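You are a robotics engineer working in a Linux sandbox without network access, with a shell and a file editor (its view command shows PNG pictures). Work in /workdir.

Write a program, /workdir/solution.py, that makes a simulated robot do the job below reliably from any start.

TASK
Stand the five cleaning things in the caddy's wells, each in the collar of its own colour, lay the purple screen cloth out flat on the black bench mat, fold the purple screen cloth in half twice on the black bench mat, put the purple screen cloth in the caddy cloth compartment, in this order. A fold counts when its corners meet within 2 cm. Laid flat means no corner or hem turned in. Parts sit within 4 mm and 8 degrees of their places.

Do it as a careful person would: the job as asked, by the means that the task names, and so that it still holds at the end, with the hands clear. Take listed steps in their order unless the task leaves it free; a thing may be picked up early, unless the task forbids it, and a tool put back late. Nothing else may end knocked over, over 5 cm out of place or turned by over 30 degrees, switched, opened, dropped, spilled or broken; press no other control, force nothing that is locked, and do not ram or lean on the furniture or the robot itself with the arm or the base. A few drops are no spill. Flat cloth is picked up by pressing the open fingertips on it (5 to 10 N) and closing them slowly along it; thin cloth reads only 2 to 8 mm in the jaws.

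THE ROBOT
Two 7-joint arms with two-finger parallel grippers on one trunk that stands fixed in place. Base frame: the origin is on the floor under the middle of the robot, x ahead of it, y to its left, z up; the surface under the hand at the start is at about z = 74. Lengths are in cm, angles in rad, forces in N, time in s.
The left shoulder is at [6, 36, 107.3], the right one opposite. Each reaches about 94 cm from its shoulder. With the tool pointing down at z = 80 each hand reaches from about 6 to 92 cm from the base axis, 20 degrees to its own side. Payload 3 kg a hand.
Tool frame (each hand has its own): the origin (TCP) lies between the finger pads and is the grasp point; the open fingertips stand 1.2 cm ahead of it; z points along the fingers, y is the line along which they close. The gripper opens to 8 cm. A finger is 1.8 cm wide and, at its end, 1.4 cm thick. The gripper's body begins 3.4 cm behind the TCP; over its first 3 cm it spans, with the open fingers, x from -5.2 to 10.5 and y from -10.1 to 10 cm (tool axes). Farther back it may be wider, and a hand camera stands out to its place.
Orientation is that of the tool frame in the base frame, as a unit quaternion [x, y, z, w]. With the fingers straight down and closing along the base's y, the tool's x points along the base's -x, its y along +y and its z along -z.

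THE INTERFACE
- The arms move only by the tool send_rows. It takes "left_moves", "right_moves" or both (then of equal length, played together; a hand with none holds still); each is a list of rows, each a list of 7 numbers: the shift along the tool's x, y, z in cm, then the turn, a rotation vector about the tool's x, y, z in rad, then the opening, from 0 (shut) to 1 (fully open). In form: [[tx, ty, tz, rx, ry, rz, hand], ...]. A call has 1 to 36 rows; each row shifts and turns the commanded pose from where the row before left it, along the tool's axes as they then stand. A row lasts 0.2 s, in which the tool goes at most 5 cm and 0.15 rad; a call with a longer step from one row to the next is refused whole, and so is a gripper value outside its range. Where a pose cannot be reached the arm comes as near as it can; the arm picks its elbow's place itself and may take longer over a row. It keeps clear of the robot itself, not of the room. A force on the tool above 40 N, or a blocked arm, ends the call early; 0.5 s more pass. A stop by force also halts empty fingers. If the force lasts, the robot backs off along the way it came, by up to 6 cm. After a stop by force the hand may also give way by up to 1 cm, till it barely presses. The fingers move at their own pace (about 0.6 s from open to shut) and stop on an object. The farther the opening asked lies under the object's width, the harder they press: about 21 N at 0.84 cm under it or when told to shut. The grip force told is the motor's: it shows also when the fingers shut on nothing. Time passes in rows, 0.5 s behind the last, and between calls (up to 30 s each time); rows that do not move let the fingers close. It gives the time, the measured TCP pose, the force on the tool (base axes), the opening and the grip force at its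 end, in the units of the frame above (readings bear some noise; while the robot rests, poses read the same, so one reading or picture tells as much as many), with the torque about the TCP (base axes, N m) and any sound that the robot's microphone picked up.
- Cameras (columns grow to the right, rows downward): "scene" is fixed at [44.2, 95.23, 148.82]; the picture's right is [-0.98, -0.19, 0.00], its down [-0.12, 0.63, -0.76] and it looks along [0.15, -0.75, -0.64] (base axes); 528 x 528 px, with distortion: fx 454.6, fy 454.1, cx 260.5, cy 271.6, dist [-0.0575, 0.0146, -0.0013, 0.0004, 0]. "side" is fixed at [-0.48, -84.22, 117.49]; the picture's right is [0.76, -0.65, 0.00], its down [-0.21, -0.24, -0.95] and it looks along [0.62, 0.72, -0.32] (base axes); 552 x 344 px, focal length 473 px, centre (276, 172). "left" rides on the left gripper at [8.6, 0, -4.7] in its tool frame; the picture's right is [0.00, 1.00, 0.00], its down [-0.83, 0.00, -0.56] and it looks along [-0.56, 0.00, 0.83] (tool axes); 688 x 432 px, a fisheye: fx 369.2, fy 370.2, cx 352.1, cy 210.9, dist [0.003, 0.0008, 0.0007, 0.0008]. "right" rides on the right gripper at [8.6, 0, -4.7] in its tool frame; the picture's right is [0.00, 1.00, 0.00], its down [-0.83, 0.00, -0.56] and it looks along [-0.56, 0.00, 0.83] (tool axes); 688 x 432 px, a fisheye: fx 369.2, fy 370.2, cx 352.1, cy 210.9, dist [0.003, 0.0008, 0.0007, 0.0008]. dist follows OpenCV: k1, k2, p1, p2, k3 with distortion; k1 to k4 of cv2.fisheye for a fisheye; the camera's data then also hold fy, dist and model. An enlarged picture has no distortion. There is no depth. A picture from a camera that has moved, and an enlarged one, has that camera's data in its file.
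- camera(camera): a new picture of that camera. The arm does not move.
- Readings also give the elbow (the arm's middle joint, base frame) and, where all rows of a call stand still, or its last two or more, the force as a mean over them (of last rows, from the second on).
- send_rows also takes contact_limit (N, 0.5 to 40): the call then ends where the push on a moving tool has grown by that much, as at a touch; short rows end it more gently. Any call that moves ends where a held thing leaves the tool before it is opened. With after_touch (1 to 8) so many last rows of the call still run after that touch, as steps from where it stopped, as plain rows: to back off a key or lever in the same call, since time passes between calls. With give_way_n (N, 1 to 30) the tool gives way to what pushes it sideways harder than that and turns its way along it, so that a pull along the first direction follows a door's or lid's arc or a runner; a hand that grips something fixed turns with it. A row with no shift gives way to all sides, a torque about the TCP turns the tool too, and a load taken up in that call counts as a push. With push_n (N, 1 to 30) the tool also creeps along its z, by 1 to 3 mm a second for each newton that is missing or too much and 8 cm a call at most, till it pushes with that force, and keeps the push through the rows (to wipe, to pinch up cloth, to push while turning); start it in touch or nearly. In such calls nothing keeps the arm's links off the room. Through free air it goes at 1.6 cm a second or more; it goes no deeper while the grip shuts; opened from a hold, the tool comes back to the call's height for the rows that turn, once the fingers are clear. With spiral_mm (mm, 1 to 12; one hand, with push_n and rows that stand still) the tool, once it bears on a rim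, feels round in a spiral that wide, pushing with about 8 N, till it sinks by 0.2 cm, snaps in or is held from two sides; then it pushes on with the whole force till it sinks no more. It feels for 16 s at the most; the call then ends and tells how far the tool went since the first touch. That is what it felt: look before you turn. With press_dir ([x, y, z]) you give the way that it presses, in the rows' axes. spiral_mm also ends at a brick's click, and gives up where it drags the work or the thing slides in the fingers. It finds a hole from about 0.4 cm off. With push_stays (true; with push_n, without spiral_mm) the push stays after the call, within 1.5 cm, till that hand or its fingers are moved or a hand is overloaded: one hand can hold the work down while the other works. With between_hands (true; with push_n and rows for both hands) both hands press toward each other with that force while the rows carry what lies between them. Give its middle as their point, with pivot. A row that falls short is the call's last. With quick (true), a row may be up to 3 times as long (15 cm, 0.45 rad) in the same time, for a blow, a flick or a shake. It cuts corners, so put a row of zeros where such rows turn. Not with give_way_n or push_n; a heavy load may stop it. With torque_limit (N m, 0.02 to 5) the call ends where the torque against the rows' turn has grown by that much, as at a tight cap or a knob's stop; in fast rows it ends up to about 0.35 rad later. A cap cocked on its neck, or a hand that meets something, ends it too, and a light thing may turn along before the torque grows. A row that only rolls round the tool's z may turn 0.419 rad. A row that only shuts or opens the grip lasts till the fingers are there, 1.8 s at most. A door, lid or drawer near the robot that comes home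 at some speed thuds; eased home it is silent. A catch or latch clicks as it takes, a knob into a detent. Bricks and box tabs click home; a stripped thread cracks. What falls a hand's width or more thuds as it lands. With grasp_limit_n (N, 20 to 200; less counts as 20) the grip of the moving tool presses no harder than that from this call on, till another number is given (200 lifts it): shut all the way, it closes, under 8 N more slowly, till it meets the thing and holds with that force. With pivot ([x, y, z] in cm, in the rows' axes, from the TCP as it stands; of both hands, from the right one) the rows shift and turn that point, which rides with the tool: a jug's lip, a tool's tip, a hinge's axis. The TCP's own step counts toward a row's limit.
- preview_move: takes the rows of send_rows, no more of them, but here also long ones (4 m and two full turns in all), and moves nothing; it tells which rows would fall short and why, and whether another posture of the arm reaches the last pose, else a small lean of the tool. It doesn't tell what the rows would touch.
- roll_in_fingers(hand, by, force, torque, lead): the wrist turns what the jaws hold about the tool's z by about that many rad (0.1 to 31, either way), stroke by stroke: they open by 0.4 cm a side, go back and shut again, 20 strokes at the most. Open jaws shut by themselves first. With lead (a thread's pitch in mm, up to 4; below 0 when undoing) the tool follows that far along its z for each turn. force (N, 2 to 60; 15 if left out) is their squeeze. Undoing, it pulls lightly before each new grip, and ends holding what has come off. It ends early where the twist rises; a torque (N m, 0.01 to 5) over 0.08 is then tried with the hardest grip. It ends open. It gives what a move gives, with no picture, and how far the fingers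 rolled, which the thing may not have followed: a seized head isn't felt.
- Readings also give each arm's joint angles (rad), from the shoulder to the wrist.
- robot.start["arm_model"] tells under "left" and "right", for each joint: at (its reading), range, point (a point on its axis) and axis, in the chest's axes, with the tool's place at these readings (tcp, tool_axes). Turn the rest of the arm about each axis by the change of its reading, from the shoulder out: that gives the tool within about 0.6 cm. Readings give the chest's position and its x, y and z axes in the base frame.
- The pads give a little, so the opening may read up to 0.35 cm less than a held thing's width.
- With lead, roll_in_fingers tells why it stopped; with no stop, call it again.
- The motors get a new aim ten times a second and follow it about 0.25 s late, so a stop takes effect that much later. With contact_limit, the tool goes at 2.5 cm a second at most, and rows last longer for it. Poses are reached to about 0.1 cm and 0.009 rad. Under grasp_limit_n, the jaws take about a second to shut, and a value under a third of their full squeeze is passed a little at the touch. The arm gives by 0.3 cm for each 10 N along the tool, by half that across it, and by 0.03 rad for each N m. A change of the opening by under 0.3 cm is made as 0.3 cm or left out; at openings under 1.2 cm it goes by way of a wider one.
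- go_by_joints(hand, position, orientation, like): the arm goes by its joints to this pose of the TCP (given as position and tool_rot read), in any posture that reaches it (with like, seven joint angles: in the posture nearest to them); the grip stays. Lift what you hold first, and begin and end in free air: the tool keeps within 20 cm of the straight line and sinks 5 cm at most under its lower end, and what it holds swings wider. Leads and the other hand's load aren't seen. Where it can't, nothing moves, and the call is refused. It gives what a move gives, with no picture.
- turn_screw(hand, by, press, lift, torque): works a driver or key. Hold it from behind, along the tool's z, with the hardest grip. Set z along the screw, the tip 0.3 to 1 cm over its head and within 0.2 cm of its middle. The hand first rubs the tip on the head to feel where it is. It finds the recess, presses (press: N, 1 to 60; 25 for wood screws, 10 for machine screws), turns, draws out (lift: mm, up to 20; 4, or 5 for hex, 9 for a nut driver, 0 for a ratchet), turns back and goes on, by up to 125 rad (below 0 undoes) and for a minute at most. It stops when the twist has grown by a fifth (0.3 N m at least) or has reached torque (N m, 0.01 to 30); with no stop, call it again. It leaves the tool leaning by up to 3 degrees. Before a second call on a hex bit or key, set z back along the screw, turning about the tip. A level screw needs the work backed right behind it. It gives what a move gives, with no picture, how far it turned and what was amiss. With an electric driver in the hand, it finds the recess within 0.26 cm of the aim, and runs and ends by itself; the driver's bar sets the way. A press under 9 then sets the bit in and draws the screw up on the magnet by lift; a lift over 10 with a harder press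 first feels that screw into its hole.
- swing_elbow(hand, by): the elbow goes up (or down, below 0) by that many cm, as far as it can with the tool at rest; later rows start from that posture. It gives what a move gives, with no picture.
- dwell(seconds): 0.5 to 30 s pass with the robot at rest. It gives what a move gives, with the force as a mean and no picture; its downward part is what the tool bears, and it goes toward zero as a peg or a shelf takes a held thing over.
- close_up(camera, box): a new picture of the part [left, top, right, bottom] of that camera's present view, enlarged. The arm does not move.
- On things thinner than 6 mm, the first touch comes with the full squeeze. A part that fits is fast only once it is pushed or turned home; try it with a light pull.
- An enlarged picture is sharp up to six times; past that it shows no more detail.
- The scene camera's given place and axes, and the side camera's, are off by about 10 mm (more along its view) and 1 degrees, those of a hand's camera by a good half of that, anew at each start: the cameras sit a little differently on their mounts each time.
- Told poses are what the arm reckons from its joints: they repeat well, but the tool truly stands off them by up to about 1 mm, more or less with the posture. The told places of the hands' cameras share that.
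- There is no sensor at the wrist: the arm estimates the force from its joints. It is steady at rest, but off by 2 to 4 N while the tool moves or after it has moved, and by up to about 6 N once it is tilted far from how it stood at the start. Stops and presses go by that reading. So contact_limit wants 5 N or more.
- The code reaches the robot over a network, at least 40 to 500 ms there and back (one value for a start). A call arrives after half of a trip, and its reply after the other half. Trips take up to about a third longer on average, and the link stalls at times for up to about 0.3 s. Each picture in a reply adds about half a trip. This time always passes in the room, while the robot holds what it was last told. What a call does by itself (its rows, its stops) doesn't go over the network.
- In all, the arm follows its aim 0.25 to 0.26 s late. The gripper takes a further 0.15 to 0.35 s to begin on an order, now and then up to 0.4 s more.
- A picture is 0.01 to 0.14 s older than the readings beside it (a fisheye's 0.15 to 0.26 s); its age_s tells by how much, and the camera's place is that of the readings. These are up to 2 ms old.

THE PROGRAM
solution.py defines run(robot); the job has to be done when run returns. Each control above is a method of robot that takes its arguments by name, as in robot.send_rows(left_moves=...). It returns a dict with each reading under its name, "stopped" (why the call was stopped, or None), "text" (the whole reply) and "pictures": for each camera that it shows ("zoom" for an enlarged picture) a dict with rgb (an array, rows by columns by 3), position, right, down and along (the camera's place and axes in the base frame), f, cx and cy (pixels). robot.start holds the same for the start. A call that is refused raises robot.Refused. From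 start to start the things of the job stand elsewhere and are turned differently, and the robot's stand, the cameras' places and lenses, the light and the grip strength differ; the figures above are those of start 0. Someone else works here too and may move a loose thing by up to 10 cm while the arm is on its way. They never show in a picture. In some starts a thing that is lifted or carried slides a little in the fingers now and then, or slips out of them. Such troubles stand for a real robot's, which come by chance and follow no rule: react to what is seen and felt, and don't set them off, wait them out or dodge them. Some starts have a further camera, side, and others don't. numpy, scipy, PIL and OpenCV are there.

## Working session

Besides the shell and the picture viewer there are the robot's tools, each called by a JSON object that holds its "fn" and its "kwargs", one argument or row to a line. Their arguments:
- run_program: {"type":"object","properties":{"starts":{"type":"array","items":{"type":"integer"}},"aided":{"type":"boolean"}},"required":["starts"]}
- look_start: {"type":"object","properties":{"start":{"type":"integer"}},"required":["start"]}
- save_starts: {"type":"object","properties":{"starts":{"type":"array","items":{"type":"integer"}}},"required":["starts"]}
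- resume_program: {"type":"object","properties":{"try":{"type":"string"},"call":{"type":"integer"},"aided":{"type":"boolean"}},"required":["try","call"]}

Start 0 reads:
time: 0.0
left_position: [50.08, 16.76, 108.07]
left_tool_rot: [-0.001, 1.0, 0.0, 0.0]
left_wrist_force: [0.0, 0.0, 0.0]
left_ft_torque: [0.0, 0.0, 0.0]
left_grip_width: 7.99
left_gripper_force: 0.1
left_joint angles: [0.302, -0.206, 0.105, 2.274, 0.024, 1.072, 0.394]
left_elbow: [7.2, 34.71, 139.89]
right_position: [45.45, -29.15, 102.42]
right_tool_rot: [0.0, 1.0, 0.0, 0.0]
right_wrist_force: [0.0, 0.0, 0.0]
right_ft_torque: [0.0, 0.0, 0.0]
right_grip_width: 7.99
right_gripper_force: 0.0
right_joint angles: [0.089, -0.391, 0.08, 2.608, 0.038, 0.925, 0.141]
right_elbow: [1.51, -35.7, 139.61]
chest position: [0.0, -0.01, 107.29]
chest axes: [[1.0, 0.0004, 0.0], [-0.0004, 1.0, 0.0], [0.0, 0.0, 1.0]]
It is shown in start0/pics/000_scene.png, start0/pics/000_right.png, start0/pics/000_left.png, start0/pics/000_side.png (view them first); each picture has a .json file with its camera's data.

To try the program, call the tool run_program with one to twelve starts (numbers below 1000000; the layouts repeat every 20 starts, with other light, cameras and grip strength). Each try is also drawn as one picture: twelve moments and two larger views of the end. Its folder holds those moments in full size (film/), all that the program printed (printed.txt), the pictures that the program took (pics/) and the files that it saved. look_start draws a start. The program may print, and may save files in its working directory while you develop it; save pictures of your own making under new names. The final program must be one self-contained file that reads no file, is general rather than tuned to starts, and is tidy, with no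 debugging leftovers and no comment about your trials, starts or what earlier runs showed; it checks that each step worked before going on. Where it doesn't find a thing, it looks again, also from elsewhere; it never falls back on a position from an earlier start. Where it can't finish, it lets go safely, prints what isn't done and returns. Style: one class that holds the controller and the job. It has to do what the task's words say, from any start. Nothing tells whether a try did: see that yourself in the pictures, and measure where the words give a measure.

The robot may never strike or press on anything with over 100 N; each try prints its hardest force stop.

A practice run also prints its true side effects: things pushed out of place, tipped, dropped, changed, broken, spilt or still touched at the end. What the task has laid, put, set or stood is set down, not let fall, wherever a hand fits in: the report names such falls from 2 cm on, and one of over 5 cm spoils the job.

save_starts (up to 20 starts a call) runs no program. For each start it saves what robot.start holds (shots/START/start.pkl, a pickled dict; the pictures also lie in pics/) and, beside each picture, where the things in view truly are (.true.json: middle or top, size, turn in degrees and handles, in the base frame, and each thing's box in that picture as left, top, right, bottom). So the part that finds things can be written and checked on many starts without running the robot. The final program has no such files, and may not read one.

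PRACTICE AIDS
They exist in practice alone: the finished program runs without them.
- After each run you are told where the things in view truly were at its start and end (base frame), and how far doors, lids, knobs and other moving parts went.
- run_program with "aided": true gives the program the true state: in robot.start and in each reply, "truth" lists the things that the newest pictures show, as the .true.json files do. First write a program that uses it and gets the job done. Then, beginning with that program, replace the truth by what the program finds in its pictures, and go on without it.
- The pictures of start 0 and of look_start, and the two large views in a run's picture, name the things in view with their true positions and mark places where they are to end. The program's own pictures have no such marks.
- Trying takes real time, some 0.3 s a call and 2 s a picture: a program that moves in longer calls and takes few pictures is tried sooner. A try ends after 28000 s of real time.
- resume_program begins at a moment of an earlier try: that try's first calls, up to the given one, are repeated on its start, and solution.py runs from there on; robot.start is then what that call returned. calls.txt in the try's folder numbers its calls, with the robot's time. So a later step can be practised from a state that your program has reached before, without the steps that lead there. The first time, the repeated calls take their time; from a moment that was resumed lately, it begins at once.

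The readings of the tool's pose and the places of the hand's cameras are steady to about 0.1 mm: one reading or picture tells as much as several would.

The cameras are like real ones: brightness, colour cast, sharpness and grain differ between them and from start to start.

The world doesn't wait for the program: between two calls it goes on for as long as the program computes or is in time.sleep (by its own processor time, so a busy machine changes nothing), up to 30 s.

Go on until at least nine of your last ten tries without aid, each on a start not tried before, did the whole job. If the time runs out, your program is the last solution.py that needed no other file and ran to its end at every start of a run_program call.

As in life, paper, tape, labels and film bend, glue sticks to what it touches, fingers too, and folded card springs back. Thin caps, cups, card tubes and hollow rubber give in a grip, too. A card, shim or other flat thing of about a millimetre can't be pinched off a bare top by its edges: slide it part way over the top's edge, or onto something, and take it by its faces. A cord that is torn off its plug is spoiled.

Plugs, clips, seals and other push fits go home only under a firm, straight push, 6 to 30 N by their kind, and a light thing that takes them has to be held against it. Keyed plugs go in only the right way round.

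```bash
cd /workdir; ls -laR . | head -60; nproc; free -g; python3 -c "import numpy, scipy, cv2, PIL; print(numpy.__version__, scipy.__version__, cv2.__version__, PIL.__version__)"; python3 --version
```

```text
.:
total 16
drwxr-xr-x  4 agent agent 4096 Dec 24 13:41 .
drwxr-xr-x 22 root  root  4096 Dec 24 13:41 ..
drwxr-xr-x  2 agent agent 4096 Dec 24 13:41 pics
drwxr-xr-x  3 agent agent 4096 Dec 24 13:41 start0

./pics:
total 8
drwxr-xr-x 2 agent agent 4096 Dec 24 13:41 .
drwxr-xr-x 4 agent agent 4096 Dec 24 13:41 ..

./start0:
total 12
drwxr-xr-x 3 agent agent 4096 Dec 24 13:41 .
drwxr-xr-x 4 agent agent 4096 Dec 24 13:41 ..
drwxr-xr-x 2 agent agent 4096 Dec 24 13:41 pics

./start0/pics:
total 1584
drwxr-xr-x 2 agent agent   4096 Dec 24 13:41 .
drwxr-xr-x 3 agent agent   4096 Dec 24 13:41 ..
-rw-r--r-- 1 agent agent    266 Jan  1  1970 000_left.json
-rw-r--r-- 1 agent agent 444351 Jan  1  1970 000_left.png
-rw-r--r-- 1 agent agent    268 Jan  1  1970 000_right.json
-rw-r--r-- 1 agent agent 402068 Jan  1  1970 000_right.png
-rw-r--r-- 1 agent agent    274 Jan  1  1970 000_scene.json
-rw-r--r-- 1 agent agent 449561 Jan  1  1970 000_scene.png
-rw-r--r-- 1 agent agent    197 Jan  1  1970 000_side.json
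-rw-r--r-- 1 agent agent 293453 Jan  1  1970 000_side.png
2
               total        used        free      shared  buff/cache   available
Mem:               3           0           3           0           0           3
Swap:              0           0           0
2.3.5 1.16.1 4.12.0 12.3.0
Python 3.13.15
```

View /workdir/start0/pics/000_scene.png

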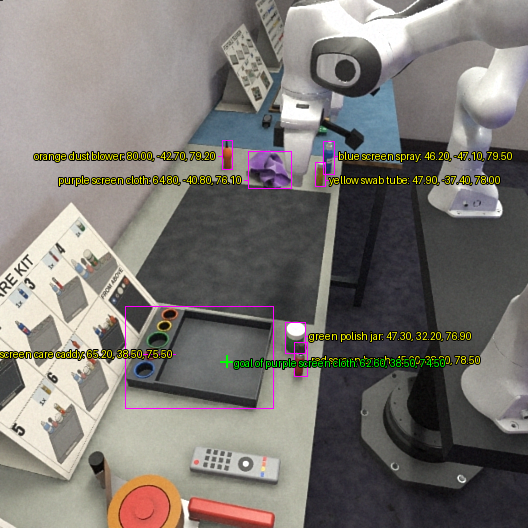

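View /workdir/start0/pics/000_right.png

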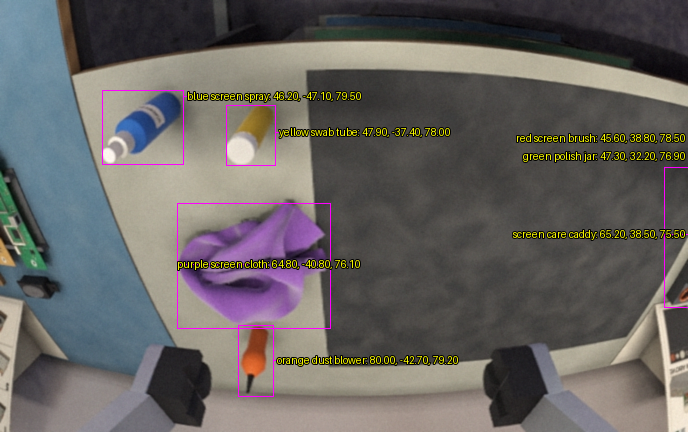

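View /workdir/start0/pics/000_left.png

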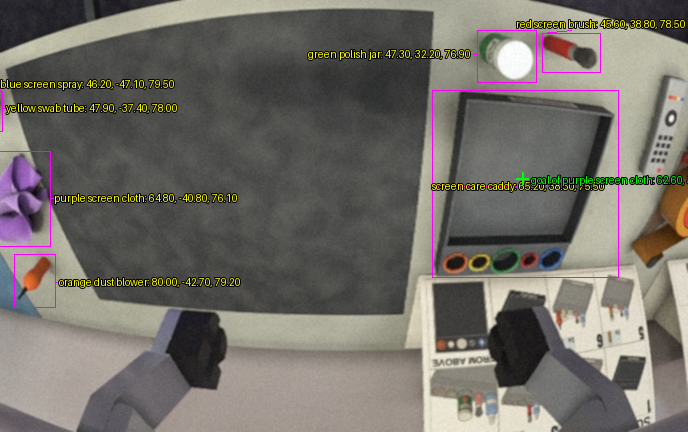

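View /workdir/start0/pics/000_side.png

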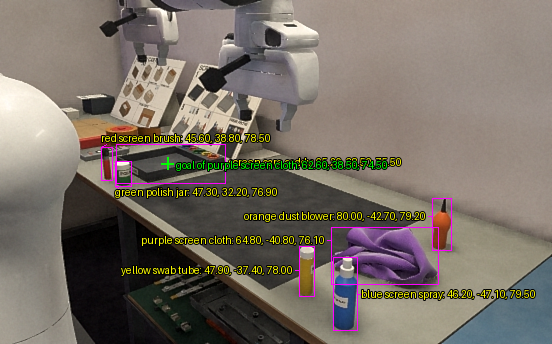

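{"fn": "save_starts", "kwargs": {
  "starts": [0,1,2,3,4,5,6,7,8,9,10,11,12,13,14,15,16,17,18,19]
}}

```text
shots/0: start.pkl, pics/000_scene.true.json, pics/000_right.true.json, pics/000_left.true.json, pics/000_side.true.json
shots/1: start.pkl, pics/000_scene.true.json, pics/000_right.true.json, pics/000_left.true.json, pics/000_side.true.json
shots/2: start.pkl, pics/000_scene.true.json, pics/000_right.true.json, pics/000_left.true.json, pics/000_side.true.json
shots/3: start.pkl, pics/000_scene.true.json, pics/000_right.true.json, pics/000_left.true.json, pics/000_side.true.json
shots/4: start.pkl, pics/000_scene.true.json, pics/000_right.true.json, pics/000_left.true.json, pics/000_side.true.json
shots/5: start.pkl, pics/000_scene.true.json, pics/000_right.true.json, pics/000_left.true.json, pics/000_side.true.json
shots/6: start.pkl, pics/000_scene.true.json, pics/000_right.true.json, pics/000_left.true.json, pics/000_side.true.json
shots/7: start.pkl, pics/000_scene.true.json, pics/000_right.true.json, pics/000_left.true.json, pics/000_side.true.json
shots/8: start.pkl, pics/000_scene.true.json, pics/000_right.true.json, pics/000_left.true.json, pics/000_side.true.json
shots/9: start.pkl, pics/000_scene.true.json, pics/000_right.true.json, pics/000_left.true.json, pics/000_side.true.json
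shots/10: start.pkl, pics/000_scene.true.json, pics/000_right.true.json, pics/000_left.true.json, pics/000_side.true.json
shots/11: start.pkl, pics/000_scene.true.json, pics/000_right.true.json, pics/000_left.true.json, pics/000_side.true.json
shots/12: start.pkl, pics/000_scene.true.json, pics/000_right.true.json, pics/000_left.true.json, pics/000_side.true.json
shots/13: start.pkl, pics/000_scene.true.json, pics/000_right.true.json, pics/000_left.true.json, pics/000_side.true.json
shots/14: start.pkl, pics/000_scene.true.json, pics/000_right.true.json, pics/000_left.true.json, pics/000_side.true.json
shots/15: start.pkl, pics/000_scene.true.json, pics/000_right.true.json, pics/000_left.true.json, pics/000_side.true.json
shots/16: start.pkl, pics/000_scene.true.json, pics/000_right.true.json, pics/000_left.true.json, pics/000_side.true.json
shots/17: start.pkl, pics/000_scene.true.json, pics/000_right.true.json, pics/000_left.true.json, pics/000_side.true.json
shots/18: start.pkl, pics/000_scene.true.json, pics/000_right.true.json, pics/000_left.true.json, pics/000_side.true.json
shots/19: start.pkl, pics/000_scene.true.json, pics/000_right.true.json, pics/000_left.true.json, pics/000_side.true.json
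```

```bash
cd /workdir; cat start0/pics/*.json; ls -R shots | head -50
```

```text
{"position": [41.51, 16.76, 112.83], "right": [-0.0029, 1.0, 0.0006], "down": [0.8266, 0.002, 0.5627], "along": [0.5627, 0.0021, -0.8267], "f": 369.2, "cx": 352.1, "cy": 210.9, "fy": 370.2, "dist": [0.003, 0.0008, 0.0007, 0.0008], "model": "fisheye", "age_s": 0.198}{"position": [36.91, -29.14, 107.19], "right": [-0.0025, 1.0, -0.0004], "down": [0.8265, 0.0022, 0.5629], "along": [0.5629, 0.0011, -0.8265], "f": 369.2, "cx": 352.1, "cy": 210.9, "fy": 370.2, "dist": [0.003, 0.0008, 0.0007, 0.0008], "model": "fisheye", "age_s": 0.19}{"position": [44.2, 95.23, 148.82], "right": [-0.9814, -0.1921, 0.0], "down": [-0.1239, 0.6328, -0.7644], "along": [0.1468, -0.7501, -0.6448], "f": 454.6, "cx": 260.5, "cy": 271.6, "fy": 454.1, "dist": [-0.0575, 0.0146, -0.0013, 0.0004, 0], "model": "radial", "age_s": 0.02}{"position": [-0.48, -84.22, 117.49], "right": [0.7586, -0.6516, 0.0], "down": [-0.2092, -0.2436, -0.9471], "along": [0.6171, 0.7184, -0.3211], "f": 472.6, "cx": 276.0, "cy": 172.0, "age_s": 0.042}shots:
0
1
10
11
12
13
14
15
16
17
18
19
2
3
4
5
6
7
8
9

shots/0:
pics
start.pkl

shots/0/pics:
000_left.json
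000_left.png
000_left.true.json
000_right.json
000_right.png
000_right.true.json
000_scene.json
000_scene.png
000_scene.true.json
000_side.json
000_side.png
000_side.true.json

shots/1:
pics
start.pkl

shots/1/pics:
000_left.json
000_left.png
000_left.true.json
000_right.json
000_right.png
```

```bash
cd /workdir; cat shots/0/pics/000_scene.true.json; echo; python3 -c "
import pickle,numpy as np
s=pickle.load(open('shots/0/start.pkl','rb'))
for k,v in s.items():
    if k=='pictures':
        for c,p in v.items():
            print(c,{a:(b.shape if hasattr(b,'shape') and b.ndim>1 else b) for a,b in p.items()})
    else: print(k,':',v)
"
```

```text
{"time_s": 0.0, "things": [{"name": "blue screen spray", "centre": [46.2, -47.1, 79.5], "size": [3.2, 3.2, 11.0], "yaw": -112.0, "tilt": 0, "foot_top_z": [74.0, 85.0], "box": [323, 141, 334, 174]}, {"name": "red screen brush", "centre": [45.6, 38.8, 78.5], "size": [2.1, 2.1, 9.0], "yaw": -114.0, "tilt": 0, "foot_top_z": [74.0, 83.0], "box": [294, 342, 307, 376]}, {"name": "green polish jar", "centre": [47.3, 32.2, 76.9], "size": [3.8, 3.8, 5.8], "yaw": 23.0, "tilt": 0, "foot_top_z": [74.0, 79.8], "box": [285, 322, 305, 353]}, {"name": "yellow swab tube", "centre": [47.9, -37.4, 78.0], "size": [2.3, 2.3, 8.0], "yaw": 66.0, "tilt": 0, "foot_top_z": [74.0, 82.0], "box": [315, 162, 325, 186]}, {"name": "orange dust blower", "centre": [80.0, -42.7, 79.2], "size": [3.4, 3.4, 10.4], "yaw": -68.0, "tilt": 0, "foot_top_z": [74.0, 84.4], "box": [222, 140, 232, 169]}, {"name": "purple screen cloth", "centre": [64.8, -40.8, 76.1], "corners": [[56.8, -34.7, 76.5], [63.1, -48.9, 77.4], [69.6, -48.5, 74.9], [64.9, -31.8, 76.3]], "top_z": 81.5, "own_corners": [[56.8, -34.7, 76.5], [64.1, -39.6, 74.1], [70.8, -41.8, 74.1], [63.9, -32.5, 74.1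]], "lies_open": 0.19, "box": [248, 151, 291, 188]}, {"name": "black bench mat", "top": [66.5, -4.0, 74.0], "size": [58.0, 45.5], "yaw": -90.0}, {"name": "caddy cloth compartment", "top": [62.6, 38.5, 74.5], "size": [19.0, 19.4], "yaw": 90.0}, {"name": "screen care caddy", "centre": [65.2, 38.5, 75.5], "size": [20.0, 25.6, 3.0], "yaw": -90.0, "tilt": 0, "foot_top_z": [74.0, 77.0], "box": [125, 306, 273, 408]}]}
stopped : None
text : time: 0.0
left_position: [50.08, 16.76, 108.07]
left_tool_rot: [-0.001, 1.0, 0.0, 0.0]
left_wrist_force: [0.0, 0.0, 0.0]
left_ft_torque: [0.0, 0.0, 0.0]
left_grip_width: 7.99
left_gripper_force: 0.1
left_joint angles: [0.302, -0.206, 0.105, 2.274, 0.024, 1.072, 0.394]
left_elbow: [7.2, 34.71, 139.89]
right_position: [45.45, -29.15, 102.42]
right_tool_rot: [0.0, 1.0, 0.0, 0.0]
right_wrist_force: [0.0, 0.0, 0.0]
right_ft_torque: [0.0, 0.0, 0.0]
right_grip_width: 7.99
right_gripper_force: 0.0
right_joint angles: [0.089, -0.391, 0.08, 2.608, 0.038, 0.925, 0.141]
right_elbow: [1.51, -35.7, 139.61]
chest position: [0.0, -0.01, 107.29]
chest axes: [[1.0, 0.0004, 0.0], [-0.0004, 1.0, 0.0], [0.0, 0.0, 1.0]]
time : 0.0
left_position : [50.08, 16.76, 108.07]
left_tool_rot : [-0.001, 1.0, 0.0, 0.0]
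left_wrist_force : [0.0, 0.0, 0.0]
left_ft_torque : [0.0, 0.0, 0.0]
left_grip_width : 7.99
left_gripper_force : 0.1
left_joint angles : [0.302, -0.206, 0.105, 2.274, 0.024, 1.072, 0.394]
left_elbow : [7.2, 34.71, 139.89]
right_position : [45.45, -29.15, 102.42]
right_tool_rot : [0.0, 1.0, 0.0, 0.0]
right_wrist_force : [0.0, 0.0, 0.0]
right_ft_torque : [0.0, 0.0, 0.0]
right_grip_width : 7.99
right_gripper_force : 0.0
right_joint angles : [0.089, -0.391, 0.08, 2.608, 0.038, 0.925, 0.141]
right_elbow : [1.51, -35.7, 139.61]
chest position : [0.0, -0.01, 107.29]
chest axes : [[1.0, 0.0004, 0.0], [-0.0004, 1.0, 0.0], [0.0, 0.0, 1.0]]
scene {'position': array([ 44.2 ,  95.23, 148.82]), 'right': array([-0.9814, -0.1921,  0.    ]), 'down': array([-0.1239,  0.6328, -0.7644]), 'along': array([ 0.1468, -0.7501, -0.6448]), 'f': 454.6, 'cx': 260.5, 'cy': 271.6, 'fy': 454.1, 'dist': array([-0.0575,  0.0146, -0.0013,  0.0004,  0.    ]), 'model': 'radial', 'age_s': 0.02, 'rgb': (528, 528, 3)}
right {'position': array([ 36.91, -29.14, 107.19]), 'right': array([-2.5e-03,  1.0e+00, -4.0e-04]), 'down': array([0.8265, 0.0022, 0.5629]), 'along': array([ 0.5629,  0.0011, -0.8265]), 'f': 369.2, 'cx': 352.1, 'cy': 210.9, 'fy': 370.2, 'dist': array([0.003 , 0.0008, 0.0007, 0.0008]), 'model': 'fisheye', 'age_s': 0.19, 'rgb': (432, 688, 3)}
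left {'position': array([ 41.51,  16.76, 112.83]), 'right': array([-2.9e-03,  1.0e+00,  6.0e-04]), 'down': array([0.8266, 0.002 , 0.5627]), 'along': array([ 0.5627,  0.0021, -0.8267]), 'f': 369.2, 'cx': 352.1, 'cy': 210.9, 'fy': 370.2, 'dist': array([0.003 , 0.0008, 0.0007, 0.0008]), 'model': 'fisheye', 'age_s': 0.198, 'rgb': (432, 688, 3)}
side {'position': array([ -0.48, -84.22, 117.49]), 'right': array([ 0.7586, -0.6516,  0.    ]), 'down': array([-0.2092, -0.2436, -0.9471]), 'along': array([ 0.6171,  0.7184, -0.3211]), 'f': 472.6, 'cx': 276.0, 'cy': 172.0, 'age_s': 0.042, 'rgb': (344, 552, 3)}
arm_model : {'left': {'at': [0.30212, -0.20595, 0.10524, 2.27486, 0.02356, 1.07198, 0.39479], 'range': [[-2.86234, 2.86234], [-1.72788, 1.72788], [-2.86234, 2.86234], [0.10472, 3.03687], [-2.86234, 2.86234], [-0.57596, 3.12414], [-3.64774, 2.07694]], 'point': [[6.0, 36.0, 0.0], [6.0, 36.0, 0.0], [-0.17, 37.92, 30.93], [7.24, 34.71, 32.61], [41.95, 20.08, 21.47], [41.95, 20.08, 21.47], [50.07, 16.71, 10.77]], 'axis': [[0.0, 0.0, -1.0], [0.2976, 0.9547, 0.0], [0.1953, -0.0609, -0.9789], [0.3941, 0.9188, 0.0215], [-0.8109, 0.3367, 0.4786], [0.3838, 0.9234, 0.0008], [-0.0001, -0.0008, 1.0]], 'slides': [False, False, False, False, False, False, False], 'tcp': [50.07, 16.72, 0.77], 'tool_axes': [[-1.0, -0.0009, -0.0001], [-0.0009, 1.0, 0.0008], [0.0001, 0.0008, -1.0]]}, 'right': {'at': [0.08971, -0.39113, 0.08063, 2.60735, 0.03822, 0.9245, 0.14085], 'range': [[-2.86234, 2.86234], [-1.72788, 1.72788], [-2.86234, 2.86234], [0.10472, 3.03687], [-2.86234, 2.86234], [-0.57596, 3.12414], [-3.64774, 2.07694]], 'point': [[6.0, -36.0, 0.0], [6.0, -36.0, 0.0], [-6.0, -37.08, 29.21], [1.51, -35.74, 32.35], [36.74, -30.42, 15.81], [36.74, -30.42, 15.81], [45.45, -29.18, 5.11]], 'axis': [[0.0, 0.0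, 1.0], [-0.0896, 0.996, 0.0], [-0.3798, -0.0342, 0.9244], [-0.1634, 0.9861, -0.0307], [0.7905, 0.1122, -0.6021], [-0.1407, 0.9901, -0.0001], [0.0002, -0.0001, -1.0]], 'slides': [False, False, False, False, False, False, False], 'tcp': [45.45, -29.18, -4.89], 'tool_axes': [[-1.0, -0.0002, -0.0002], [-0.0002, 1.0, -0.0001], [0.0002, -0.0001, -1.0]]}}
```

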